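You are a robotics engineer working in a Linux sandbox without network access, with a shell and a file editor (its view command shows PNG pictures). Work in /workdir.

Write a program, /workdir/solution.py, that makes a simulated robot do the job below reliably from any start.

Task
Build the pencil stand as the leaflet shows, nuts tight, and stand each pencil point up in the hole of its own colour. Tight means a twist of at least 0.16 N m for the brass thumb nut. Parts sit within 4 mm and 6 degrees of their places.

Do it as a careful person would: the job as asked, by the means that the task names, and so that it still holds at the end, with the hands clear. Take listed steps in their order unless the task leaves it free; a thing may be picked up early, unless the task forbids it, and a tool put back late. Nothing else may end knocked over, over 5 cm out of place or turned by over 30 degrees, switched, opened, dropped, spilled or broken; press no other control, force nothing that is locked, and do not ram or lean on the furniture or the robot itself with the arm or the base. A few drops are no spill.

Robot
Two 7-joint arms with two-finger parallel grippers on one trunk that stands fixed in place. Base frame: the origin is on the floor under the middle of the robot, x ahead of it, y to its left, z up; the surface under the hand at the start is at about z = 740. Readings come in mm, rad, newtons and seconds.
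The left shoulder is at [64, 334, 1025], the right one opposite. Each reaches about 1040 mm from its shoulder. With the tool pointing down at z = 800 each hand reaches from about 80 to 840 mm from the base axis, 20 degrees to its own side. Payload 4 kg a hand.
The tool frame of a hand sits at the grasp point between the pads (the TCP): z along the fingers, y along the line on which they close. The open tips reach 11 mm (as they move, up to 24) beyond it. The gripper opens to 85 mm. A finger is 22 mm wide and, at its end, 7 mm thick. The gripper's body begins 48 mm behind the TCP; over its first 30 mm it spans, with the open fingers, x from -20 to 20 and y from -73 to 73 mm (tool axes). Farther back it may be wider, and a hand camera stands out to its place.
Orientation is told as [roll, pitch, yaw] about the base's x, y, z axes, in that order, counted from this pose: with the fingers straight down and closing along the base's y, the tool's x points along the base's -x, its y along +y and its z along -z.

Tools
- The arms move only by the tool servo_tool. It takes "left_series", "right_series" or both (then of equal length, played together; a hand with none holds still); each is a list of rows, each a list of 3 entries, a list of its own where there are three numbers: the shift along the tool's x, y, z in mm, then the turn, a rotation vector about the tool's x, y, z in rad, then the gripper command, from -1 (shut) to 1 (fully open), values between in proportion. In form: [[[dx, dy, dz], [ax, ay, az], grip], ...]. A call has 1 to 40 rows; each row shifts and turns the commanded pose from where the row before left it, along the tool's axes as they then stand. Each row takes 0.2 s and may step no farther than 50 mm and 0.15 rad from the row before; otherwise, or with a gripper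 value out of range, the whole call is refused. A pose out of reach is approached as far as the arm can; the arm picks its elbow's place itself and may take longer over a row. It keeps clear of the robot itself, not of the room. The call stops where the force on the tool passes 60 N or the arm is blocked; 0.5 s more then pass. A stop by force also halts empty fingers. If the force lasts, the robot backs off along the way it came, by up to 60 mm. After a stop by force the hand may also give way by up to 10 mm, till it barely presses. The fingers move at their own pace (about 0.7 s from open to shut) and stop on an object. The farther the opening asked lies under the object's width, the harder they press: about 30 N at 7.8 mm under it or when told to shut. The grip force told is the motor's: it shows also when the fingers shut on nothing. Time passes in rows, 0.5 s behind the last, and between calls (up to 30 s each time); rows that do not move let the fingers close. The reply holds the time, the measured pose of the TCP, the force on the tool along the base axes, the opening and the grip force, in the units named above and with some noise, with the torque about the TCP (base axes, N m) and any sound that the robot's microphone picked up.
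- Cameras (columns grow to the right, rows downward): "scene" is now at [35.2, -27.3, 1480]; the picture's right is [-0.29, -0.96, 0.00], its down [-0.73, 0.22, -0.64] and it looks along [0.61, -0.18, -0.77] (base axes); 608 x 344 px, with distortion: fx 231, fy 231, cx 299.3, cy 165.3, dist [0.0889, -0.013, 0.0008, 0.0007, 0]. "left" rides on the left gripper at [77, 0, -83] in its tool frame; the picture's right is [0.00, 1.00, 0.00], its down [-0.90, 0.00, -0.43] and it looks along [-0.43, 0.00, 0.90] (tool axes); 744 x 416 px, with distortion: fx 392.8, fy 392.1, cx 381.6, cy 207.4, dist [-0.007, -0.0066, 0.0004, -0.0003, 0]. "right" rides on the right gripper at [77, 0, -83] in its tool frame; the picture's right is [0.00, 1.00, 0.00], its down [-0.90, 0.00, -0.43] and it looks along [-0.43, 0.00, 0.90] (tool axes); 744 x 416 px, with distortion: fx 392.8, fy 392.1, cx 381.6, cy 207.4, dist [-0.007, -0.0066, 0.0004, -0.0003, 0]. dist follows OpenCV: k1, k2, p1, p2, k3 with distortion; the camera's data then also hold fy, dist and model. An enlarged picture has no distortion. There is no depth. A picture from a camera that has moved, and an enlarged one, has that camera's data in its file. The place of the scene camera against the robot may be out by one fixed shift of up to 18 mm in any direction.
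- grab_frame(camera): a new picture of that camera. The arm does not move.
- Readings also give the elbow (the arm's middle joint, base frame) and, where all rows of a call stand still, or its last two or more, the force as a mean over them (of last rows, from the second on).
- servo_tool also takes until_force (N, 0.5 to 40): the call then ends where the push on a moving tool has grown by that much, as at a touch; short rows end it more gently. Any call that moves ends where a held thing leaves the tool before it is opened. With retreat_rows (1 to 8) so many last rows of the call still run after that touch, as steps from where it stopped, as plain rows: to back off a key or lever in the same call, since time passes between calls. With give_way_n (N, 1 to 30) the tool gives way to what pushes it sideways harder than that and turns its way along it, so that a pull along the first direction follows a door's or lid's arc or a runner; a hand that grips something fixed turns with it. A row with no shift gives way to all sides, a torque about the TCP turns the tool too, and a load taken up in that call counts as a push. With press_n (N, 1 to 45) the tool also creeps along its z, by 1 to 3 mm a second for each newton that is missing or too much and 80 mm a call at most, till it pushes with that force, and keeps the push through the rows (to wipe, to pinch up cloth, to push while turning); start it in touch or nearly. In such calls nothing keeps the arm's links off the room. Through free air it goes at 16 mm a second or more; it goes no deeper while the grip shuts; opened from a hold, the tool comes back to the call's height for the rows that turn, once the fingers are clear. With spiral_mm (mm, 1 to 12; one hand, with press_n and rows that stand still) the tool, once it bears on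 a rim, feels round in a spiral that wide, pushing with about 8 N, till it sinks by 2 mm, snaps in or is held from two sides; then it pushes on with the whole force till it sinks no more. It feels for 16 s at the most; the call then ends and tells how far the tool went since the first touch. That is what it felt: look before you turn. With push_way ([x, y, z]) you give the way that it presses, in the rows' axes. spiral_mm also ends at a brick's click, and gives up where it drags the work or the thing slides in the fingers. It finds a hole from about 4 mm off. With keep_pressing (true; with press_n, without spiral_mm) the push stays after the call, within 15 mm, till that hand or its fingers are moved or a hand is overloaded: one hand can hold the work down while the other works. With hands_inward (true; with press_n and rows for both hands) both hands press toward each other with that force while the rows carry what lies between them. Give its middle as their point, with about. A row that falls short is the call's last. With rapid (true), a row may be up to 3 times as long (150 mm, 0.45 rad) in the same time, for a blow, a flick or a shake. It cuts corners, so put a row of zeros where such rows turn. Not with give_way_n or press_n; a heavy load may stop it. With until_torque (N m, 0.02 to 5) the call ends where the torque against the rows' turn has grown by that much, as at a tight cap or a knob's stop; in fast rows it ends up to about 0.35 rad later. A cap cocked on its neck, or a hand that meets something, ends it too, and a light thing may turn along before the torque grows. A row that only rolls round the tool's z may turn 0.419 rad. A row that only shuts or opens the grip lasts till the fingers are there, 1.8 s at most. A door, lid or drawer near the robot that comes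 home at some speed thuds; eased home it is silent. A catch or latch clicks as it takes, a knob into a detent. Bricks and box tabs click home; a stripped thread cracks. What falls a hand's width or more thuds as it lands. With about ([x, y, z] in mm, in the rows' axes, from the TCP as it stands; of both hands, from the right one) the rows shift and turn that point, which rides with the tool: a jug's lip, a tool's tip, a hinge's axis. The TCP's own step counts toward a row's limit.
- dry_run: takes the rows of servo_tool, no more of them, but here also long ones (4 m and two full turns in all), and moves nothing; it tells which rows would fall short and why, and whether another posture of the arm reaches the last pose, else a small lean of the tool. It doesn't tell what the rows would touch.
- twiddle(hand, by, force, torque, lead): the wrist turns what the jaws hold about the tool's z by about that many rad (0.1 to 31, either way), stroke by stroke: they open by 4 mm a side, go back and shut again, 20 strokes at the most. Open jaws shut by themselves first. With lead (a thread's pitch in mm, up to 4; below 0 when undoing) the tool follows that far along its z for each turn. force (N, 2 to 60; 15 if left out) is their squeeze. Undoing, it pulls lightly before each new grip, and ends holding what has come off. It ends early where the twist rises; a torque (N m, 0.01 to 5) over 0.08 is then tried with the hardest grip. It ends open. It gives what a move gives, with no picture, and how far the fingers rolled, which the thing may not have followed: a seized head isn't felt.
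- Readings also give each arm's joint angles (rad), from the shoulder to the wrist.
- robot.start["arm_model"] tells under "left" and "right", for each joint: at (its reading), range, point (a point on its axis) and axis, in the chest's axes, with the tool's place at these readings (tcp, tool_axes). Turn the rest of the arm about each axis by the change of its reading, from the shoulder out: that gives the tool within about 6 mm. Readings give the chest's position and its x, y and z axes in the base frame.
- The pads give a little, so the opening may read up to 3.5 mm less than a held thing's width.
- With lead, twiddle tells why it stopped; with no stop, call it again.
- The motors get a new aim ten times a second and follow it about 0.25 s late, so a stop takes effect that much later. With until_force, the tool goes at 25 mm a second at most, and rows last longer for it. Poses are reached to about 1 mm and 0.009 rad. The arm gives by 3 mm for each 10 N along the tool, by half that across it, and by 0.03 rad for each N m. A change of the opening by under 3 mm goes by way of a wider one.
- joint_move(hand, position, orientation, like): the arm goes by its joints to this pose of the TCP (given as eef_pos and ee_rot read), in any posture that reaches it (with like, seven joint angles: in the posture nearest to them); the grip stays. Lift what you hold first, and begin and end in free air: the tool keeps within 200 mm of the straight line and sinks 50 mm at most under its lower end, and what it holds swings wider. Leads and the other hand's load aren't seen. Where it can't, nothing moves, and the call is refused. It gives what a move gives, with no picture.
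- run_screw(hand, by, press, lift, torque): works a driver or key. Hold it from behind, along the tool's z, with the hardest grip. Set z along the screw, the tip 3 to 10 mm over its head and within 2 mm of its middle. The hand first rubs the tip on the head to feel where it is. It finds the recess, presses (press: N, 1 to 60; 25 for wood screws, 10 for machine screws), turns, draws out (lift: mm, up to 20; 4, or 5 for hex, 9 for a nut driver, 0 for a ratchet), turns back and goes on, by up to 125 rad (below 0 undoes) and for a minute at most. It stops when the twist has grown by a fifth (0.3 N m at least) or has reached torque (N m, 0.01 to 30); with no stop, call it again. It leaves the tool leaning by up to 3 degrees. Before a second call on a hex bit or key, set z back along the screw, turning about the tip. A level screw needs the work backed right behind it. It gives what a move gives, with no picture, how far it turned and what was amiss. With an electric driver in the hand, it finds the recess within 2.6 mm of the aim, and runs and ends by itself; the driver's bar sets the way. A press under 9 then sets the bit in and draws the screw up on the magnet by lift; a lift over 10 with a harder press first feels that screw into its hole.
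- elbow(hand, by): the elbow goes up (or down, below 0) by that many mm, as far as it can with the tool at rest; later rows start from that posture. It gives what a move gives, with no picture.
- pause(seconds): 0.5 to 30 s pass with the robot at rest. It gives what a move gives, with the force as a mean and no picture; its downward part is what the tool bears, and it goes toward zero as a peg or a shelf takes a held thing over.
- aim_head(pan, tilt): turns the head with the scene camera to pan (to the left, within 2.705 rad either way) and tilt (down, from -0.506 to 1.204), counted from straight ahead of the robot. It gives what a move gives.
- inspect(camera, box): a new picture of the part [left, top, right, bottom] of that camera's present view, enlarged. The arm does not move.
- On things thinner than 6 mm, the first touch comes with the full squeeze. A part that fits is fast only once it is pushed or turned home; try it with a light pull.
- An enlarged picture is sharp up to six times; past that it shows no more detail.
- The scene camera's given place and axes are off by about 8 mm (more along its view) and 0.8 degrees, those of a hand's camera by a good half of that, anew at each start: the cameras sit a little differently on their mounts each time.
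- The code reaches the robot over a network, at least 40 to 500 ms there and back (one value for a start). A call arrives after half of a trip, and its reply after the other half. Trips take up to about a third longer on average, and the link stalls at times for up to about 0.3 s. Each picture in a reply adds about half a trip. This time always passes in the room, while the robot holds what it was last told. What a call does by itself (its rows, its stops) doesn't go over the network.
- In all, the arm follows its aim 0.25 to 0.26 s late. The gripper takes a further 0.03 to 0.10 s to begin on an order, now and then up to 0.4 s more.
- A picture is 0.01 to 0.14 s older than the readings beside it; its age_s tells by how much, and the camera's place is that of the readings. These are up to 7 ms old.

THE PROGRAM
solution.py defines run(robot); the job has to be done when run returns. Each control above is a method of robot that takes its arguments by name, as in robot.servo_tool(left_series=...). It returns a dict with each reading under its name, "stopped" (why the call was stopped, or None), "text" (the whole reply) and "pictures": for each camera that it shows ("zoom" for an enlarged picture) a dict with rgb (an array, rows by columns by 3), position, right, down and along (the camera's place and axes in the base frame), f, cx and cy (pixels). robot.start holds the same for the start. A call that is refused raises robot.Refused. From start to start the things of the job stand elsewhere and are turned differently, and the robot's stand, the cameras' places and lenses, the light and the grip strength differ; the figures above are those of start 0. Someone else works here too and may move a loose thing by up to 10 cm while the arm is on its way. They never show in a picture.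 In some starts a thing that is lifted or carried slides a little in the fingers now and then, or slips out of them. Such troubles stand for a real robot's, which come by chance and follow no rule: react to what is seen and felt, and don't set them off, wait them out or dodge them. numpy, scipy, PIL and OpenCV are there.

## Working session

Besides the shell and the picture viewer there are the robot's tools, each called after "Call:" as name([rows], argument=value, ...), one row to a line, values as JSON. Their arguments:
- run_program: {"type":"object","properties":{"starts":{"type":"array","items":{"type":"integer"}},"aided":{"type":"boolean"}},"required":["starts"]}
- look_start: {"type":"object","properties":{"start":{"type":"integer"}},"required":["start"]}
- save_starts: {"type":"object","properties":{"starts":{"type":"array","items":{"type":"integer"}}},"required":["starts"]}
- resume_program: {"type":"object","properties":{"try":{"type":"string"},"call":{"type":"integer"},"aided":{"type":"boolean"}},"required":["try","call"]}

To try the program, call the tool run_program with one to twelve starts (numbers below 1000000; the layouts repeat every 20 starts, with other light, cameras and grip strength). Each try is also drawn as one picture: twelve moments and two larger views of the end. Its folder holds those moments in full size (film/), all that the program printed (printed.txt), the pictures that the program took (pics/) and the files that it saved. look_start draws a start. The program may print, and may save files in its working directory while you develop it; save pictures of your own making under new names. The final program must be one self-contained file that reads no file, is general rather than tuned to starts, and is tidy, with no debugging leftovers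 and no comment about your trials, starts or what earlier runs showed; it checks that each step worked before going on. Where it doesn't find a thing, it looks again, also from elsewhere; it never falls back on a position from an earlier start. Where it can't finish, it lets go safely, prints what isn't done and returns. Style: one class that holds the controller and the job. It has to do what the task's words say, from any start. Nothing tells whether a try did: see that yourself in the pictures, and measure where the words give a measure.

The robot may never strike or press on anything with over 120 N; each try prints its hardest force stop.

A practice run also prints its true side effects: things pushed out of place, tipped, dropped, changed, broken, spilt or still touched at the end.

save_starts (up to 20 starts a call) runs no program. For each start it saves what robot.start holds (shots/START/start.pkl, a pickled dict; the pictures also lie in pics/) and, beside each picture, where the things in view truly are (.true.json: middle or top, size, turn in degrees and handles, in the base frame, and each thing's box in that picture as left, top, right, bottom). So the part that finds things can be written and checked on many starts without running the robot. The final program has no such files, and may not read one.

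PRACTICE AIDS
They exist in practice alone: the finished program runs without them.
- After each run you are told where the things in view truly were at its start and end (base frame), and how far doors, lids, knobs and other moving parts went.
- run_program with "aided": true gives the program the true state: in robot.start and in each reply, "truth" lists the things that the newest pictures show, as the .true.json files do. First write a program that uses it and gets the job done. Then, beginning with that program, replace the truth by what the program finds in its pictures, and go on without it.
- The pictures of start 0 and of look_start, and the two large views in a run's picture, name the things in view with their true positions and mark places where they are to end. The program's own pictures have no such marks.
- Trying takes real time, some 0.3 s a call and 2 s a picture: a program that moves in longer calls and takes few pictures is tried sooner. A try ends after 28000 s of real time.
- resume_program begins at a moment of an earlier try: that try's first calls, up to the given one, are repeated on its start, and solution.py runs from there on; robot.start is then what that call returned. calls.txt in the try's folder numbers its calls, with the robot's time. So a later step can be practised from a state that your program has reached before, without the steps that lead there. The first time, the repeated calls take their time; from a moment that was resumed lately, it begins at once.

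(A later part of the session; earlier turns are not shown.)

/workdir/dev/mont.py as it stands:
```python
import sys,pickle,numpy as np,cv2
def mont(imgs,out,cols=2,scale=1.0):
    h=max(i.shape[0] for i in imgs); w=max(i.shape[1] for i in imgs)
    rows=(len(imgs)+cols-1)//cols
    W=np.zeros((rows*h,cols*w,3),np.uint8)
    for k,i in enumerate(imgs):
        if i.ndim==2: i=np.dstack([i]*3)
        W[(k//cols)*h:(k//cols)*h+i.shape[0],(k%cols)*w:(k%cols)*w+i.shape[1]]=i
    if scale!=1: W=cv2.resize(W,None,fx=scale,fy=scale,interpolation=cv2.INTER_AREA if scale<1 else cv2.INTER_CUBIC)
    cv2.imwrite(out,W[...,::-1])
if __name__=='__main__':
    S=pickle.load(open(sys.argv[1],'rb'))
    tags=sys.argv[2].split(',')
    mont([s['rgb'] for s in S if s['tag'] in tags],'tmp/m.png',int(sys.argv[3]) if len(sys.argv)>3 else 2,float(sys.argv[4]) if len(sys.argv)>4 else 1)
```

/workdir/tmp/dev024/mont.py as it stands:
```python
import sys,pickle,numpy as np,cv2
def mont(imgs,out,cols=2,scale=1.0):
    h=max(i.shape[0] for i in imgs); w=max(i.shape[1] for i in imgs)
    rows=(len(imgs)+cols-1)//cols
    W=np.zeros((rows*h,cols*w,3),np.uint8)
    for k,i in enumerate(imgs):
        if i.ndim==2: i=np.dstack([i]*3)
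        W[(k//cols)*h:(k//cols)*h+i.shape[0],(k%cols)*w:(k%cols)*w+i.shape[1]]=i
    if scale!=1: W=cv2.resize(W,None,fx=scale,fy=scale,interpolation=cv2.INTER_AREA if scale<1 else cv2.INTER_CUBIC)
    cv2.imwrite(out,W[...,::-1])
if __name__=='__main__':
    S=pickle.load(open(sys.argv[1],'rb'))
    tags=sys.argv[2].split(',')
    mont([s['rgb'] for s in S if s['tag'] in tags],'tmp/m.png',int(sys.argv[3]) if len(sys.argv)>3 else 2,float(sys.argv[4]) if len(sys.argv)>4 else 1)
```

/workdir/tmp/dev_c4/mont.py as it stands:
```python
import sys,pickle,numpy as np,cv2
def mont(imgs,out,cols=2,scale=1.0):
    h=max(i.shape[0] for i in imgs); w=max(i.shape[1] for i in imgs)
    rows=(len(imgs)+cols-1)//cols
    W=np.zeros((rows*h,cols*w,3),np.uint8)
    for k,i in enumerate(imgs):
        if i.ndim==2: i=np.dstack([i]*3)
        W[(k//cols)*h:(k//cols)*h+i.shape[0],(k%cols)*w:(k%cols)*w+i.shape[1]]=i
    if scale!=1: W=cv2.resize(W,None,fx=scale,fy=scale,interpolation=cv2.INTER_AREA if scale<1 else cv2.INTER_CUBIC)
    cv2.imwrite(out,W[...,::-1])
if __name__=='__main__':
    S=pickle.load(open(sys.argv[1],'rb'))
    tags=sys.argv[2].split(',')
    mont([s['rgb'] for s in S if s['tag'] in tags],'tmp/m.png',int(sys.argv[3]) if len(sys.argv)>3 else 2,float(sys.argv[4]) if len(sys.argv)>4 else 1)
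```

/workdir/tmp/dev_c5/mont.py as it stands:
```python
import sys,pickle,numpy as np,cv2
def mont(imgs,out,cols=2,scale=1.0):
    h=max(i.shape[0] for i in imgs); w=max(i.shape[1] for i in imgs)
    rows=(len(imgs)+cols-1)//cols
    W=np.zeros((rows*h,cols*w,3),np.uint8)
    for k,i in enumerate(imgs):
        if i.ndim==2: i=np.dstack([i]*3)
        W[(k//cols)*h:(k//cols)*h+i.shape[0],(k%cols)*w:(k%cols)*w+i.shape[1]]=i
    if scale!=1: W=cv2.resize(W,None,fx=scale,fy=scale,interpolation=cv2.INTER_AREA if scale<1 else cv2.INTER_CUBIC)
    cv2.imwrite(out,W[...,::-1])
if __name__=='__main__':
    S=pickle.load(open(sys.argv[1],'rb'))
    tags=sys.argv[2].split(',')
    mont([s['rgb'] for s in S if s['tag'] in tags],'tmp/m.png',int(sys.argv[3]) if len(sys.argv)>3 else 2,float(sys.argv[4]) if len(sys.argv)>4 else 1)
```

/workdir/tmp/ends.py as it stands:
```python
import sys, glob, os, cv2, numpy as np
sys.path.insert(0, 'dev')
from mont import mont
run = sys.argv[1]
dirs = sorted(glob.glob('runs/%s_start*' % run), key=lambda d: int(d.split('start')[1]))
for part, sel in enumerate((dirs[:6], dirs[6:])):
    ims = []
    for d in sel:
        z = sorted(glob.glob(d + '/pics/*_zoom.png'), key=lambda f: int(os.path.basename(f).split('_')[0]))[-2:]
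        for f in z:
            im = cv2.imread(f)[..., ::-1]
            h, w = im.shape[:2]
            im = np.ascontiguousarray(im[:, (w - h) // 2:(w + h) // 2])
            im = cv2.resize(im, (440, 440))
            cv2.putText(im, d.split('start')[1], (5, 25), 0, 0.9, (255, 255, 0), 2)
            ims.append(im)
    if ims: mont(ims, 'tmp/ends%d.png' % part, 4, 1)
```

View /workdir/tmp/ends033.png

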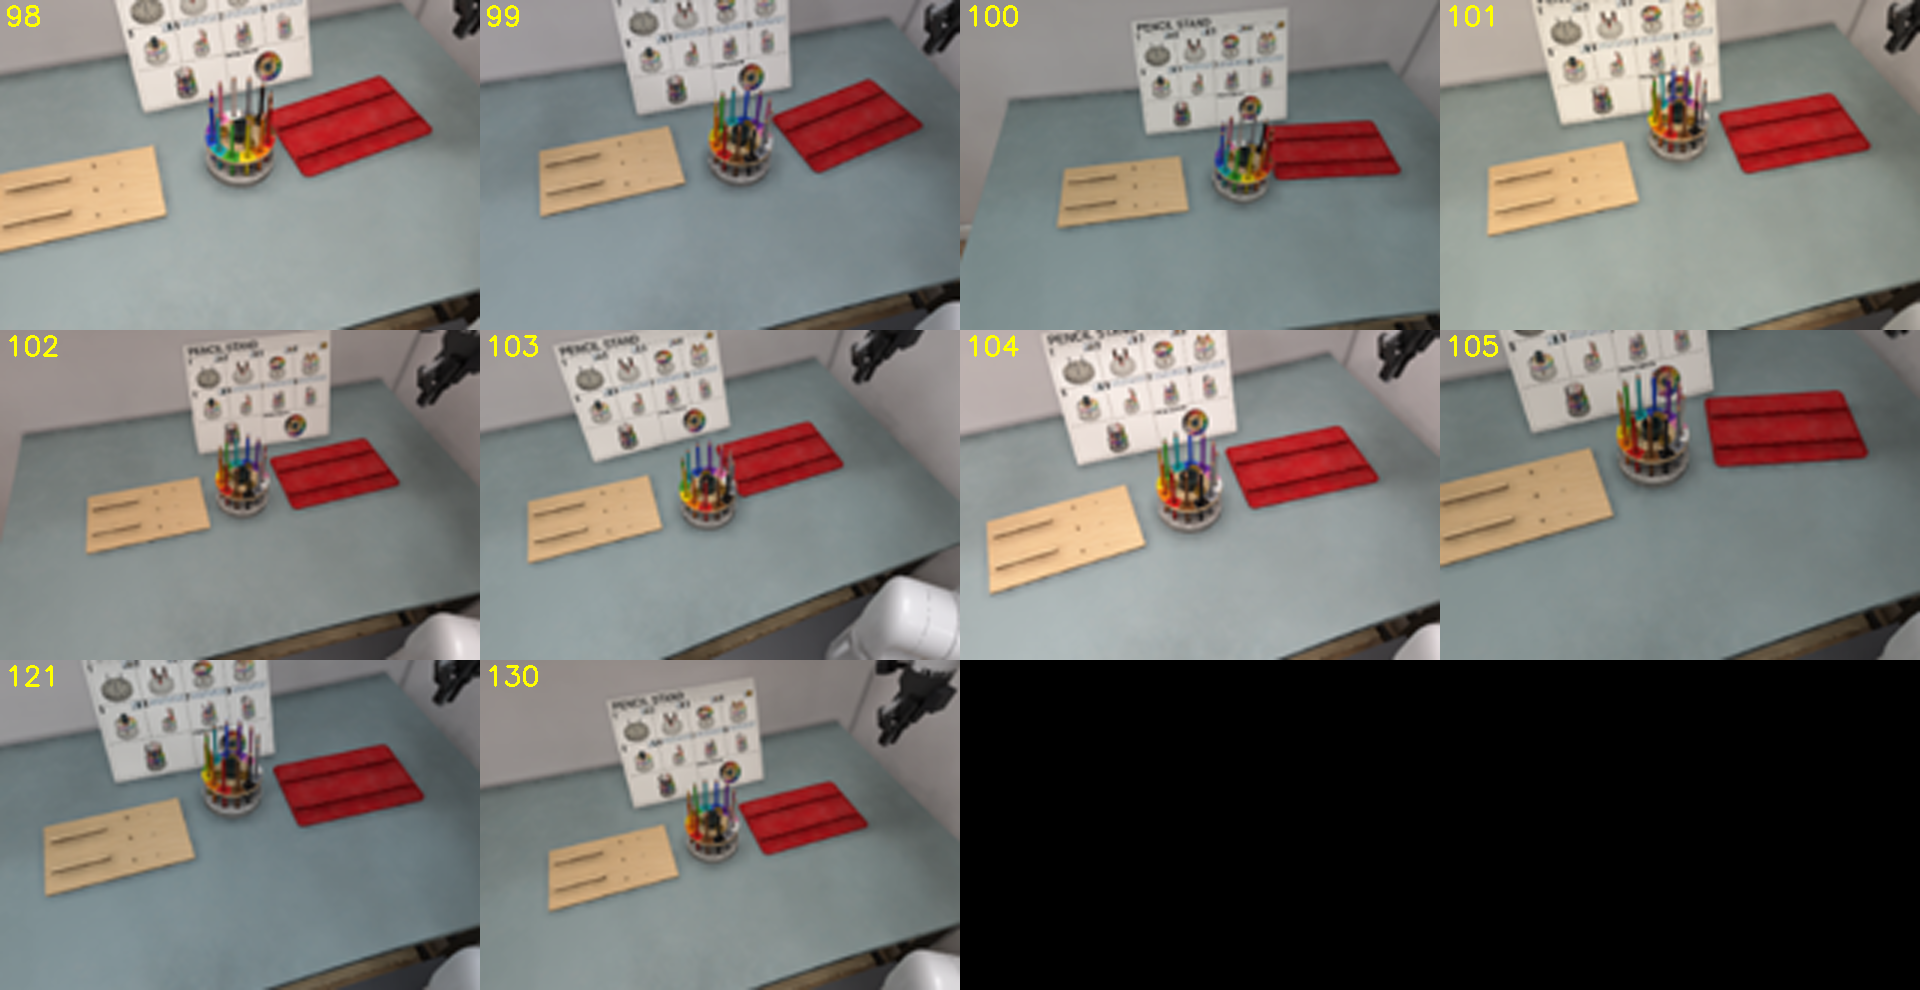

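Call:
run_program(starts=[138,139,140,141,142,143,144,145,150,153])

```text
start 138: the program ran to its end; ended at 1869 s after 672 calls; force stops 0; side effects: none; picture: runs/034_start138/film.png
truly, at the start (base frame, mm): stone stand base middle [577.0, -210.0, 786.0], turned -94.0 degrees; walnut spacer middle [641.0, -87.0, 765.0], turned -6.0 degrees; walnut spacer middle [412.0, 21.0, 765.0], turned -92.0 degrees; walnut spacer middle [696.0, -81.0, 765.0], turned 92.0 degrees; colour wheel ring middle [585.0, 199.0, 764.0], turned -17.0 degrees; teal brush cup middle [611.0, 68.0, 790.0], turned 139.0 degrees; signal red pencil middle [612.0, -510.0, 760.0], turned -174.0 degrees; bright orange pencil middle [600.0, -386.0, 760.0], turned -174.0 degrees; canary yellow pencil middle [625.0, -584.0, 760.0], turned 6.0 degrees; meadow green pencil middle [604.0, -436.0, 760.0], turned -174.0 degrees; lake teal pencil middle [594.0, -336.0, 760.0], turned -174.0 degrees; true blue pencil middle [619.0, -535.0, 760.0], turned 6.0 degrees; royal purple pencil middle [607.0, -461.0, 760.0], turned -174.0 degrees; lotus pink pencil middle [625.0, -609.0, 760.0], turned -174.0 degrees; chalk white pencil middle [605.0, -410.0, 760.0], turned -174.0 degrees; mist grey pencil middle [618.0, -560.0, 760.0], turned -174.0 degrees
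truly, at the end (base frame, mm): stone stand base middle [577.0, -210.0, 786.0], turned -94.0 degrees; walnut spacer middle [589.0, -177.0, 791.0], turned -3.0 degrees; walnut spacer middle [601.0, -238.0, 791.0], turned 75.0 degrees; colour wheel ring middle [577.0, -211.0, 820.0], turned 146.0 degrees; teal brush cup middle [577.0, -212.0, 808.0], turned 107.0 degrees; signal red pencil middle [545.0, -257.0, 843.0], turned 130.0 degrees; bright orange pencil middle [527.0, -235.0, 844.0], turned 117.0 degrees; canary yellow pencil middle [521.0, -207.0, 843.0], turned 81.0 degrees; meadow green pencil middle [531.0, -180.0, 843.0], turned -169.0 degrees; lake teal pencil middle [553.0, -160.0, 843.0], turned 166.0 degrees; true blue pencil middle [581.0, -155.0, 843.0], turned -52.0 degrees; royal purple pencil middle [608.0, -164.0, 843.0], turned 99.0 degrees; lotus pink pencil middle [628.0, -186.0, 844.0], turned 89.0 degrees; chalk white pencil middle [633.0, -215.0, 843.0], turned -121.0 degrees; mist grey pencil middle [623.0, -242.0, 843.0], turned -159.0 degrees; coal black pencil middle [602.0, -262.0, 843.0], turned 23.0 degrees
Trouble with nut 2: the nut has moved.

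start 139: the program ran to its end; ended at 1762 s after 704 calls; force stops 0; side effects: none; picture: runs/034_start139/film.png
truly, at the start (base frame, mm): stone stand base middle [564.0, -239.0, 786.0], turned -85.0 degrees; walnut spacer middle [536.0, 13.0, 773.0], turned 117.0 degrees; walnut spacer middle [538.0, -83.0, 773.0], turned -28.0 degrees; walnut spacer middle [401.0, -33.0, 765.0], turned -83.0 degrees; colour wheel ring middle [620.0, 134.0, 764.0], turned -14.0 degrees; teal brush cup middle [584.0, -18.0, 790.0], turned -174.0 degrees; signal red pencil middle [621.0, -574.0, 760.0], turned -168.0 degrees; bright orange pencil middle [597.0, -451.0, 760.0], turned -168.0 degrees; canary yellow pencil middle [641.0, -646.0, 760.0], turned 12.0 degrees; meadow green pencil middle [605.0, -501.0, 760.0], turned -168.0 degrees; lake teal pencil middle [586.0, -402.0, 760.0], turned -168.0 degrees; true blue pencil middle [630.0, -597.0, 760.0], turned 12.0 degrees; royal purple pencil middle [610.0, -525.0, 760.0], turned -168.0 degrees; lotus pink pencil middle [644.0, -671.0, 760.0], turned -168.0 degrees; chalk white pencil middle [604.0, -475.0, 760.0], turned -168.0 degrees; mist grey pencil middle [631.0, -623.0, 760.0], turned -168.0 degrees
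truly, at the end (base frame, mm): stone stand base middle [565.0, -241.0, 786.0], turned -87.0 degrees; walnut spacer middle [531.0, -251.0, 791.0], turned 119.0 degrees; walnut spacer middle [591.0, -264.0, 791.0], turned -56.0 degrees; colour wheel ring middle [565.0, -241.0, 820.0], turned 33.0 degrees; teal brush cup middle [564.0, -241.0, 808.0], turned 173.0 degrees; signal red pencil middle [534.0, -195.0, 843.0], turned 171.0 degrees; bright orange pencil middle [562.0, -185.0, 844.0], turned 158.0 degrees; canary yellow pencil middle [590.0, -192.0, 843.0], turned -100.0 degrees; meadow green pencil middle [611.0, -211.0, 844.0], turned 149.0 degrees; lake teal pencil middle [621.0, -238.0, 843.0], turned -144.0 degrees; true blue pencil middle [614.0, -267.0, 843.0], turned 26.0 degrees; royal purple pencil middle [595.0, -288.0, 844.0], turned 56.0 degrees; lotus pink pencil middle [567.0, -297.0, 843.0], turned 142.0 degrees; chalk white pencil middle [539.0, -291.0, 843.0], turned 114.0 degrees; mist grey pencil middle [518.0, -272.0, 843.0], turned 80.0 degrees; coal black pencil middle [509.0, -244.0, 843.0], turned 47.0 degrees
Trouble with ring 1: the fingers did not close on the ring.
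Trouble with nut 2: the nut is not where it was.
Trouble with nut 2: the nut slipped out of the right hand.

start 140: the program ran to its end; ended at 1731 s after 640 calls; force stops 0; side effects: none; picture: runs/034_start140/film.png
truly, at the start (base frame, mm): stone stand base middle [612.0, -210.0, 786.0], turned -90.0 degrees; walnut spacer middle [656.0, 45.0, 773.0], turned 45.0 degrees; walnut spacer middle [766.0, -33.0, 765.0], turned -27.0 degrees; walnut spacer middle [650.0, -94.0, 765.0], turned -180.0 degrees; colour wheel ring middle [630.0, 168.0, 764.0], turned -15.0 degrees; teal brush cup middle [796.0, 99.0, 782.0], turned 91.0 degrees; signal red pencil middle [682.0, -507.0, 760.0], turned 175.0 degrees; bright orange pencil middle [694.0, -383.0, 760.0], turned 175.0 degrees; canary yellow pencil middle [679.0, -582.0, 760.0], turned -5.0 degrees; meadow green pencil middle [688.0, -432.0, 760.0], turned 175.0 degrees; lake teal pencil middle [699.0, -333.0, 760.0], turned 175.0 degrees; true blue pencil middle [684.0, -532.0, 760.0], turned -5.0 degrees; royal purple pencil middle [686.0, -457.0, 760.0], turned 175.0 degrees; lotus pink pencil middle [675.0, -607.0, 760.0], turned 175.0 degrees; chalk white pencil middle [694.0, -408.0, 760.0], turned 175.0 degrees; mist grey pencil middle [677.0, -557.0, 760.0], turned 175.0 degrees
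truly, at the end (base frame, mm): stone stand base middle [609.0, -212.0, 786.0], turned -91.0 degrees; walnut spacer middle [619.0, -177.0, 791.0], turned 43.0 degrees; walnut spacer middle [574.0, -221.0, 791.0], turned -62.0 degrees; walnut spacer middle [633.0, -237.0, 791.0], turned 164.0 degrees; colour wheel ring middle [608.0, -212.0, 820.0], turned 149.0 degrees; teal brush cup middle [608.0, -212.0, 808.0], turned 61.0 degrees; signal red pencil middle [579.0, -260.0, 843.0], turned 67.0 degrees; bright orange pencil middle [559.0, -239.0, 843.0], turned 50.0 degrees; canary yellow pencil middle [552.0, -211.0, 843.0], turned 58.0 degrees; meadow green pencil middle [560.0, -183.0, 843.0], turned -163.0 degrees; lake teal pencil middle [581.0, -162.0, 843.0], turned 129.0 degrees; true blue pencil middle [609.0, -156.0, 843.0], turned -120.0 degrees; royal purple pencil middle [637.0, -164.0, 843.0], turned 113.0 degrees; lotus pink pencil middle [658.0, -185.0, 843.0], turned 32.0 degrees; chalk white pencil middle [664.0, -213.0, 844.0], turned 65.0 degrees; mist grey pencil middle [656.0, -241.0, 843.0], turned -149.0 degrees

start 141: the program ran to its end; ended at 1855 s after 755 calls; force stops 0; side effects: none; picture: runs/034_start141/film.png
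truly, at the start (base frame, mm): stone stand base middle [649.0, -204.0, 786.0], turned 175.0 degrees; walnut spacer middle [471.0, -41.0, 748.0], turned -80.0 degrees; walnut spacer middle [549.0, 1.0, 773.0], turned -136.0 degrees; walnut spacer middle [580.0, -68.0, 773.0], turned -17.0 degrees; colour wheel ring middle [589.0, 162.0, 764.0], turned -15.0 degrees; teal brush cup middle [433.0, 80.0, 782.0], turned -147.0 degrees; signal red pencil middle [600.0, -524.0, 760.0], turned 178.0 degrees; bright orange pencil middle [606.0, -400.0, 760.0], turned 178.0 degrees; canary yellow pencil middle [601.0, -600.0, 760.0], turned -2.0 degrees; meadow green pencil middle [602.0, -450.0, 760.0], turned 178.0 degrees; lake teal pencil middle [607.0, -350.0, 760.0], turned 178.0 degrees; true blue pencil middle [603.0, -550.0, 760.0], turned -2.0 degrees; royal purple pencil middle [601.0, -475.0, 760.0], turned 178.0 degrees; lotus pink pencil middle [598.0, -624.0, 760.0], turned 178.0 degrees; chalk white pencil middle [607.0, -425.0, 760.0], turned 178.0 degrees; mist grey pencil middle [598.0, -574.0, 760.0], turned 178.0 degrees
truly, at the end (base frame, mm): stone stand base middle [648.0, -204.0, 786.0], turned 175.0 degrees; walnut spacer middle [641.0, -169.0, 791.0], turned 165.0 degrees; walnut spacer middle [621.0, -228.0, 791.0], turned -164.0 degrees; walnut spacer middle [681.0, -216.0, 791.0], turned -29.0 degrees; colour wheel ring middle [648.0, -205.0, 820.0], turned 56.0 degrees; teal brush cup middle [648.0, -204.0, 808.0], turned -180.0 degrees; signal red pencil middle [601.0, -173.0, 843.0], turned 174.0 degrees; bright orange pencil middle [623.0, -154.0, 843.0], turned 164.0 degrees; canary yellow pencil middle [653.0, -149.0, 843.0],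 turned -37.0 degrees; meadow green pencil middle [680.0, -159.0, 843.0], turned 108.0 degrees; lake teal pencil middle [698.0, -180.0, 843.0], turned 95.0 degrees; true blue pencil middle [703.0, -209.0, 843.0], turned 57.0 degrees; royal purple pencil middle [694.0, -236.0, 843.0], turned -163.0 degrees; lotus pink pencil middle [672.0, -255.0, 844.0], turned -179.0 degrees; chalk white pencil middle [644.0, -261.0, 843.0], turned 148.0 degrees; mist grey pencil middle [616.0, -251.0, 843.0], turned 130.0 degrees
Trouble with spacer 3: the stand does not show clearly.
Trouble with spacer 3: the spacer has moved.
Trouble with spacer 3: the spacer is not where it was.

start 142: the program ran to its end; ended at 1952 s after 703 calls; force stops 0; side effects: none; picture: runs/034_start142/film.png
truly, at the start (base frame, mm): stone stand base middle [579.0, -179.0, 786.0], turned -87.0 degrees; walnut spacer middle [470.0, 153.0, 765.0], turned -121.0 degrees; walnut spacer middle [750.0, -9.0, 765.0], turned 2.0 degrees; walnut spacer middle [707.0, -120.0, 765.0], turned -72.0 degrees; colour wheel ring middle [588.0, 160.0, 764.0], turned -15.0 degrees; teal brush cup middle [713.0, 53.0, 782.0], turned 94.0 degrees; signal red pencil middle [606.0, -495.0, 760.0], turned -178.0 degrees; bright orange pencil middle [603.0, -371.0, 760.0], turned -178.0 degrees; canary yellow pencil middle [613.0, -570.0, 760.0], turned 2.0 degrees; meadow green pencil middle [603.0, -421.0, 760.0], turned -178.0 degrees; lake teal pencil middle [600.0, -321.0, 760.0], turned -178.0 degrees; true blue pencil middle [611.0, -520.0, 760.0], turned 2.0 degrees; royal purple pencil middle [604.0, -446.0, 760.0], turned -178.0 degrees; lotus pink pencil middle [612.0, -595.0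, 760.0], turned -178.0 degrees; chalk white pencil middle [606.0, -395.0, 760.0], turned -178.0 degrees; mist grey pencil middle [608.0, -545.0, 760.0], turned -178.0 degrees
truly, at the end (base frame, mm): stone stand base middle [577.0, -177.0, 786.0], turned -86.0 degrees; walnut spacer middle [585.0, -143.0, 791.0], turned -135.0 degrees; walnut spacer middle [544.0, -188.0, 791.0], turned -45.0 degrees; walnut spacer middle [604.0, -201.0, 791.0], turned -99.0 degrees; colour wheel ring middle [577.0, -178.0, 820.0], turned 33.0 degrees; teal brush cup middle [578.0, -179.0, 808.0], turned 88.0 degrees; signal red pencil middle [546.0, -131.0, 843.0], turned 170.0 degrees; bright orange pencil middle [574.0, -122.0, 843.0], turned 143.0 degrees; canary yellow pencil middle [602.0, -128.0, 843.0], turned -58.0 degrees; meadow green pencil middle [623.0, -146.0, 843.0], turned 110.0 degrees; lake teal pencil middle [633.0, -174.0, 843.0], turned -116.0 degrees; true blue pencil middle [627.0, -203.0, 843.0], turned 49.0 degrees; royal purple pencil middle [608.0, -224.0, 843.0], turned -178.0 degrees; lotus pink pencil middle [581.0, -234.0, 843.0], turned 139.0 degrees; chalk white pencil middle [552.0, -228.0, 843.0], turned 103.0 degrees; mist grey pencil middle [530.0, -209.0, 843.0], turned 81.0 degrees

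start 143: the program ran to its end; ended at 1558 s after 625 calls; force stops 0; side effects: none; picture: runs/034_start143/film.png
truly, at the start (base frame, mm): stone stand base middle [507.0, -203.0, 786.0], turned -177.0 degrees; walnut spacer middle [715.0, 103.0, 765.0], turned -39.0 degrees; walnut spacer middle [717.0, -19.0, 765.0], turned 72.0 degrees; walnut spacer middle [552.0, 34.0, 773.0], turned 19.0 degrees; colour wheel ring middle [589.0, 155.0, 764.0], turned -19.0 degrees; teal brush cup middle [636.0, -140.0, 782.0], turned -97.0 degrees; signal red pencil middle [596.0, -495.0, 760.0], turned 179.0 degrees; bright orange pencil middle [600.0, -370.0, 760.0], turned 179.0 degrees; canary yellow pencil middle [599.0, -570.0, 760.0], turned -1.0 degrees; meadow green pencil middle [597.0, -420.0, 760.0], turned 179.0 degrees; lake teal pencil middle [600.0, -320.0, 760.0], turned 179.0 degrees; true blue pencil middle [600.0, -520.0, 760.0], turned -1.0 degrees; royal purple pencil middle [597.0, -445.0, 760.0], turned 179.0 degrees; lotus pink pencil middle [597.0, -595.0, 760.0], turned 179.0 degrees; chalk white pencil middle [601.0, -395.0, 760.0], turned 179.0 degrees; mist grey pencil middle [595.0, -545.0, 760.0], turned 179.0 degrees
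truly, at the end (base frame, mm): stone stand base middle [506.0, -205.0, 786.0], turned -179.0 degrees; walnut spacer middle [496.0, -171.0, 791.0], turned -50.0 degrees; walnut spacer middle [481.0, -231.0, 791.0], turned 77.0 degrees; walnut spacer middle [540.0, -213.0, 791.0], turned -13.0 degrees; colour wheel ring middle [506.0, -205.0, 820.0], turned 61.0 degrees; teal brush cup middle [507.0, -205.0, 808.0], turned -91.0 degrees; signal red pencil middle [457.0, -178.0, 844.0], turned -143.0 degrees; bright orange pencil middle [477.0, -157.0, 844.0], turned -177.0 degrees; canary yellow pencil middle [505.0, -149.0, 843.0], turned -60.0 degrees; meadow green pencil middle [533.0, -155.0, 844.0], turned -175.0 degrees; lake teal pencil middle [554.0, -176.0, 843.0], turned 67.0 degrees; true blue pencil middle [562.0, -204.0, 843.0], turned 37.0 degrees; royal purple pencil middle [555.0, -232.0, 844.0], turned -143.0 degrees; lotus pink pencil middle [535.0, -252.0, 844.0], turned -176.0 degrees; chalk white pencil middle [507.0, -261.0, 844.0], turned -155.0 degrees; mist grey pencil middle [479.0, -254.0, 843.0], turned 106.0 degrees

start 144: the program ran to its end; ended at 1783 s after 680 calls; force stops 0; side effects: none; picture: runs/034_start144/film.png
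truly, at the start (base frame, mm): stone stand base middle [564.0, -196.0, 786.0], turned -83.0 degrees; walnut spacer middle [675.0, -59.0, 773.0], turned 15.0 degrees; walnut spacer middle [705.0, -132.0, 765.0], turned -97.0 degrees; walnut spacer middle [716.0, 135.0, 765.0], turned -48.0 degrees; colour wheel ring middle [588.0, 160.0, 764.0], turned -15.0 degrees; teal brush cup middle [730.0, 23.0, 760.0], turned 87.0 degrees; signal red pencil middle [589.0, -529.0, 760.0], turned 175.0 degrees; bright orange pencil middle [602.0, -404.0, 760.0], turned 175.0 degrees; canary yellow pencil middle [587.0, -604.0, 760.0], turned -5.0 degrees; meadow green pencil middle [596.0, -454.0, 760.0], turned 175.0 degrees; lake teal pencil middle [606.0, -355.0, 760.0], turned 175.0 degrees; true blue pencil middle [591.0, -554.0, 760.0], turned -5.0 degrees; royal purple pencil middle [594.0, -479.0, 760.0], turned 175.0 degrees; lotus pink pencil middle [583.0, -629.0, 760.0], turned 175.0 degrees; chalk white pencil middle [602.0, -430.0, 760.0], turned 175.0 degrees; mist grey pencil middle [585.0, -579.0, 760.0], turned 175.0 degrees
truly, at the end (base frame, mm): stone stand base middle [561.0, -198.0, 786.0], turned -83.0 degrees; walnut spacer middle [529.0, -212.0, 791.0], turned 2.0 degrees; walnut spacer middle [589.0, -220.0, 791.0], turned -102.0 degrees; walnut spacer middle [567.0, -163.0, 791.0], turned -48.0 degrees; colour wheel ring middle [561.0, -198.0, 820.0], turned 36.0 degrees; teal brush cup middle [561.0, -198.0, 808.0], turned -24.0 degrees; signal red pencil middle [528.0, -153.0, 843.0], turned 175.0 degrees; bright orange pencil middle [556.0, -143.0, 843.0], turned 140.0 degrees; canary yellow pencil middle [584.0, -147.0, 843.0], turned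 -62.0 degrees; meadow green pencil middle [607.0, -165.0, 843.0], turned 89.0 degrees; lake teal pencil middle [617.0, -192.0, 844.0], turned 131.0 degrees; true blue pencil middle [613.0, -221.0, 843.0], turned 45.0 degrees; royal purple pencil middle [594.0, -243.0, 843.0], turned 75.0 degrees; lotus pink pencil middle [567.0, -253.0, 843.0], turned 147.0 degrees; chalk white pencil middle [539.0, -249.0, 843.0], turned 72.0 degrees; mist grey pencil middle [516.0, -231.0, 843.0], turned 73.0 degrees
Trouble with ring 1: the fingers did not close on the ring.

start 145: the program ran to its end; ended at 1740 s after 667 calls; force stops 0; side effects: none; picture: runs/034_start145/film.png
truly, at the start (base frame, mm): stone stand base middle [616.0, -190.0, 786.0], turned -82.0 degrees; walnut spacer middle [475.0, -90.0, 765.0], turned -94.0 degrees; walnut spacer middle [412.0, 108.0, 765.0], turned -49.0 degrees; walnut spacer middle [618.0, -53.0, 773.0], turned 107.0 degrees; colour wheel ring middle [596.0, 160.0, 764.0], turned -15.0 degrees; teal brush cup middle [488.0, -202.0, 782.0], turned 53.0 degrees; signal red pencil middle [603.0, -522.0, 760.0], turned 166.0 degrees; bright orange pencil middle [636.0, -402.0, 760.0], turned 166.0 degrees; canary yellow pencil middle [588.0, -596.0, 760.0], turned -14.0 degrees; meadow green pencil middle [621.0, -450.0, 760.0], turned 166.0 degrees; lake teal pencil middle [648.0, -353.0, 760.0], turned 166.0 degrees; true blue pencil middle [600.0, -548.0, 760.0], turned -14.0 degrees; royal purple pencil middle [615.0, -474.0, 760.0], turned 166.0 degrees; lotus pink pencil middle [580.0, -620.0, 760.0], turned 166.0 degrees; chalk white pencil middle [631.0, -426.0, 760.0], turned 166.0 degrees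; mist grey pencil middle [590.0, -571.0, 760.0], turned 166.0 degrees
truly, at the end (base frame, mm): stone stand base middle [616.0, -190.0, 786.0], turned -83.0 degrees; walnut spacer middle [583.0, -204.0, 791.0], turned -103.0 degrees; walnut spacer middle [620.0, -156.0, 791.0], turned -93.0 degrees; walnut spacer middle [643.0, -212.0, 791.0], turned 79.0 degrees; colour wheel ring middle [616.0, -191.0, 820.0], turned 37.0 degrees; teal brush cup middle [614.0, -191.0, 808.0], turned 46.0 degrees; signal red pencil middle [581.0, -146.0, 843.0], turned -160.0 degrees; bright orange pencil middle [609.0, -136.0, 843.0], turned 146.0 degrees; canary yellow pencil middle [637.0, -139.0, 843.0], turned 141.0 degrees; meadow green pencil middle [660.0, -157.0, 843.0], turned 95.0 degrees; lake teal pencil middle [672.0, -184.0, 843.0], turned -132.0 degrees; true blue pencil middle [667.0, -212.0, 843.0], turned 32.0 degrees; royal purple pencil middle [650.0, -235.0, 843.0], turned 71.0 degrees; lotus pink pencil middle [622.0, -247.0, 843.0], turned 141.0 degrees; chalk white pencil middle [594.0, -243.0, 843.0], turned 103.0 degrees; mist grey pencil middle [571.0, -224.0, 843.0], turned 79.0 degrees

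start 150: the program ran to its end; ended at 1835 s after 665 calls; force stops 0; side effects: none; picture: runs/034_start150/film.png
truly, at the start (base frame, mm): stone stand base middle [578.0, -190.0, 786.0], turned -90.0 degrees; walnut spacer middle [723.0, 60.0, 765.0], turned -55.0 degrees; walnut spacer middle [432.0, -239.0, 765.0], turned 147.0 degrees; walnut spacer middle [635.0, 4.0, 773.0], turned -42.0 degrees; colour wheel ring middle [588.0, 160.0, 764.0], turned -15.0 degrees; teal brush cup middle [695.0, -229.0, 782.0], turned 130.0 degrees; signal red pencil middle [593.0, -504.0, 760.0], turned -179.0 degrees; bright orange pencil middle [592.0, -379.0, 760.0], turned -179.0 degrees; canary yellow pencil middle [598.0, -579.0, 760.0], turned 1.0 degrees; meadow green pencil middle [591.0, -429.0, 760.0], turned -179.0 degrees; lake teal pencil middle [591.0, -329.0, 760.0], turned -179.0 degrees; true blue pencil middle [597.0, -529.0, 760.0], turned 1.0 degrees; royal purple pencil middle [591.0, -454.0, 760.0], turned -179.0 degrees; lotus pink pencil middle [597.0, -604.0, 760.0], turned -179.0 degrees; chalk white pencil middle [594.0, -404.0, 760.0], turned -179.0 degrees; mist grey pencil middle [594.0, -554.0, 760.0], turned -179.0 degrees
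truly, at the end (base frame, mm): stone stand base middle [578.0, -190.0, 786.0], turned -90.0 degrees; walnut spacer middle [544.0, -198.0, 791.0], turned -59.0 degrees; walnut spacer middle [588.0, -155.0, 791.0], turned 153.0 degrees; walnut spacer middle [603.0, -215.0, 791.0], turned -56.0 degrees; colour wheel ring middle [578.0, -189.0, 820.0], turned 30.0 degrees; teal brush cup middle [578.0, -190.0, 808.0], turned 141.0 degrees; signal red pencil middle [551.0, -141.0, 843.0], turned -176.0 degrees; bright orange pencil middle [578.0, -133.0, 843.0], turned 139.0 degrees; canary yellow pencil middle [606.0, -140.0, 843.0], turned -67.0 degrees; meadow green pencil middle [627.0, -161.0, 843.0], turned 96.0 degrees; lake teal pencil middle [634.0, -189.0, 843.0], turned -123.0 degrees; true blue pencil middle [627.0, -217.0, 843.0], turned 27.0 degrees; royal purple pencil middle [607.0, -237.0, 843.0], turned 175.0 degrees; lotus pink pencil middle [579.0, -245.0, 843.0], turned -29.0 degrees; chalk white pencil middle [550.0, -237.0, 843.0], turned 92.0 degrees; mist grey pencil middle [529.0, -217.0, 843.0], turned 87.0 degrees

start 153: the program ran to its end; ended at 1606 s after 636 calls; force stops 0; side effects: none; picture: runs/034_start153/film.png
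truly, at the start (base frame, mm): stone stand base middle [656.0, -305.0, 786.0], turned -166.0 degrees; walnut spacer middle [508.0, -346.0, 765.0], turned 116.0 degrees; walnut spacer middle [719.0, -121.0, 765.0], turned 120.0 degrees; walnut spacer middle [563.0, -135.0, 773.0], turned 160.0 degrees; colour wheel ring middle [588.0, 60.0, 764.0], turned -15.0 degrees; teal brush cup middle [446.0, -166.0, 782.0], turned -18.0 degrees; signal red pencil middle [618.0, -627.0, 760.0], turned 177.0 degrees; bright orange pencil middle [625.0, -502.0, 760.0], turned 177.0 degrees; canary yellow pencil middle [618.0, -702.0, 760.0], turned -3.0 degrees; meadow green pencil middle [621.0, -552.0, 760.0], turned 177.0 degrees; lake teal pencil middle [627.0, -452.0, 760.0], turned 177.0 degrees; true blue pencil middle [620.0, -652.0, 760.0], turned -3.0 degrees; royal purple pencil middle [620.0, -577.0, 760.0], turned 177.0 degrees; lotus pink pencil middle [615.0, -727.0, 760.0], turned 177.0 degrees; chalk white pencil middle [626.0, -527.0, 760.0], turned 177.0 degrees; mist grey pencil middle [615.0, -677.0, 760.0], turned 177.0 degrees
truly, at the end (base frame, mm): stone stand base middle [654.0, -304.0, 786.0], turned -166.0 degrees; walnut spacer middle [689.0, -305.0, 791.0], turned 113.0 degrees; walnut spacer middle [637.0, -272.0, 791.0], turned 98.0 degrees; walnut spacer middle [635.0, -334.0, 791.0], turned 146.0 degrees; colour wheel ring middle [654.0, -304.0, 820.0], turned 73.0 degrees; teal brush cup middle [654.0, -303.0, 808.0], turned -41.0 degrees; signal red pencil middle [600.0, -288.0, 843.0], turned -129.0 degrees; bright orange pencil middle [615.0, -263.0, 843.0], turned -163.0 degrees; canary yellow pencil middle [641.0, -249.0, 843.0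], turned -13.0 degrees; meadow green pencil middle [670.0, -250.0, 843.0], turned 113.0 degrees; lake teal pencil middle [694.0, -265.0, 843.0], turned 105.0 degrees; true blue pencil middle [708.0, -291.0, 843.0], turned -121.0 degrees; royal purple pencil middle [707.0, -320.0, 843.0], turned -140.0 degrees; lotus pink pencil middle [692.0, -344.0, 843.0], turned -168.0 degrees; chalk white pencil middle [666.0, -358.0, 843.0], turned 150.0 degrees; mist grey pencil middle [638.0, -358.0, 843.0], turned 120.0 degrees
```

```bash
cd /workdir; python3 tmp/ends.py 034; cmp solution.py runs/034_start153/solution.py && echo same; for d in runs/034_start*; do echo -n "$(grep -c twiddle $d/calls.txt) "; done; echo; cat runs/03[234]_start*/printed.txt | sed -E 's/\.Trouble/.\nTrouble/g' | sed -E 's/^Trouble with [^:]*: //' | sort | uniq -c | sort -rn; grep -l slipped runs/03[234]_start*/printed.txt
```

```text
same
12 12 12 12 12 12 12 12 12 12 
      6 the nut has moved.
      5 the nut slipped out of the right hand.
      4 the nut did not take its thread.
      3 the spacer has moved.
      2 the ring slipped out of the right hand.
      2 the nut is not where it was.
      2 the fingers did not close on the ring.
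      1 the yellow pencil is not to be seen.
      1 the stand does not show clearly.
      1 the spacer is not where it was.
      1 the pencil has moved.
      1 the fingers did not close on the nut.
      1 a finger touched something beside the pencil.
runs/032_start88/printed.txt
runs/032_start94/printed.txt
runs/032_start97/printed.txt
runs/033_start101/printed.txt
runs/033_start103/printed.txt
runs/034_start139/printed.txt
```

View /workdir/tmp/ends0.png

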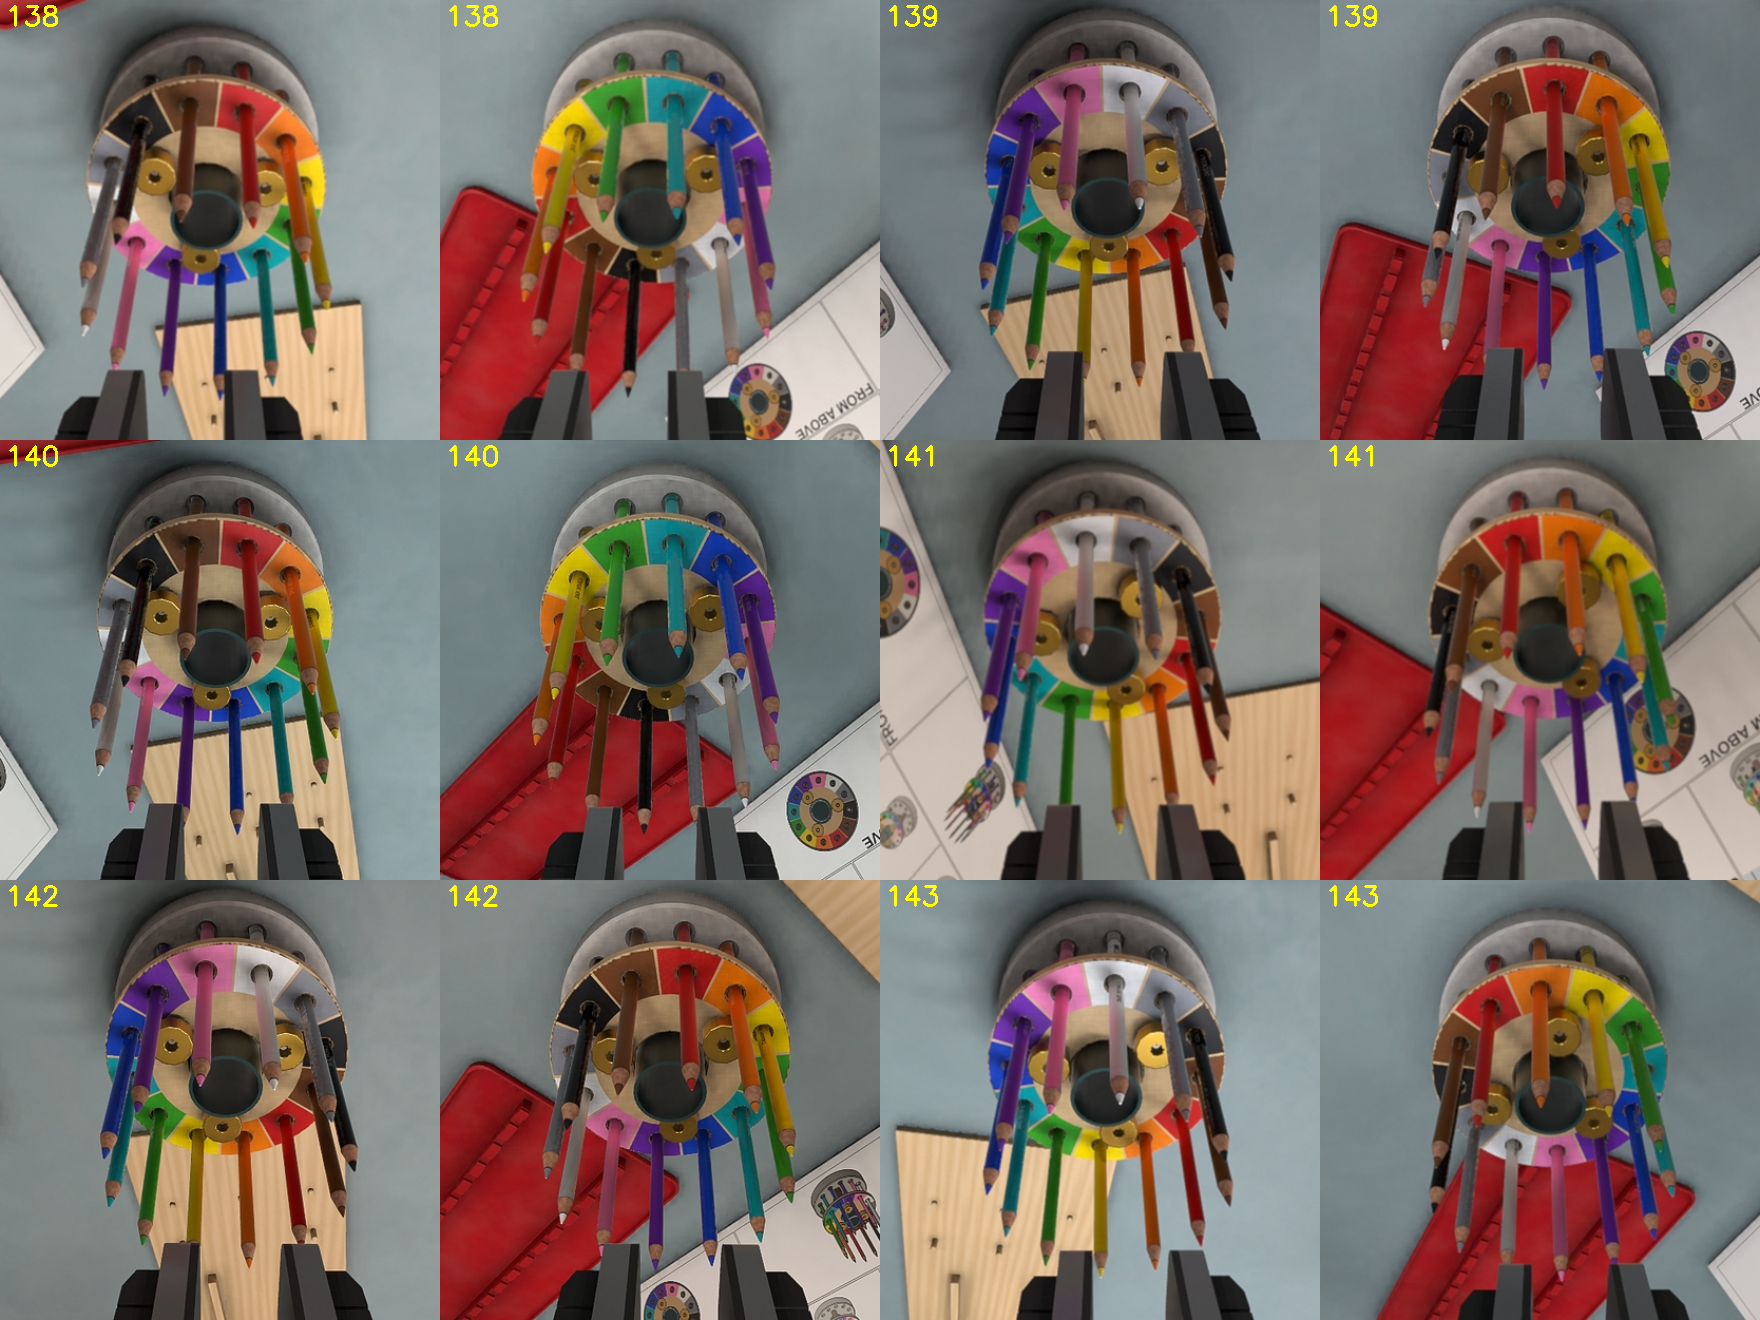

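View /workdir/tmp/ends1.png

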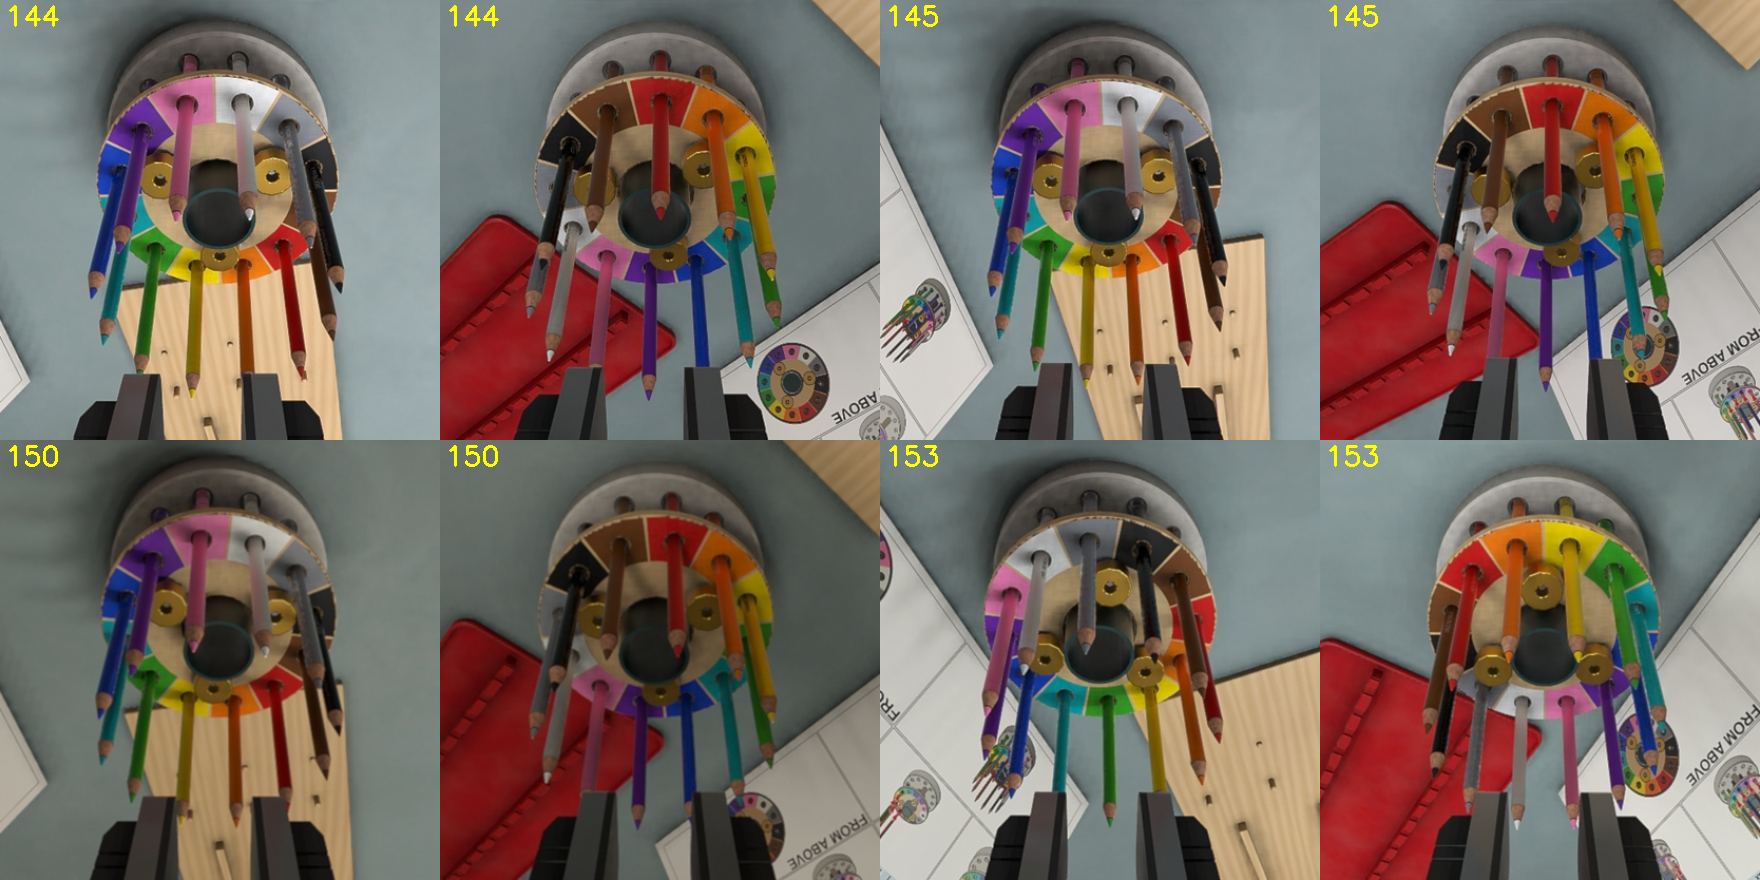

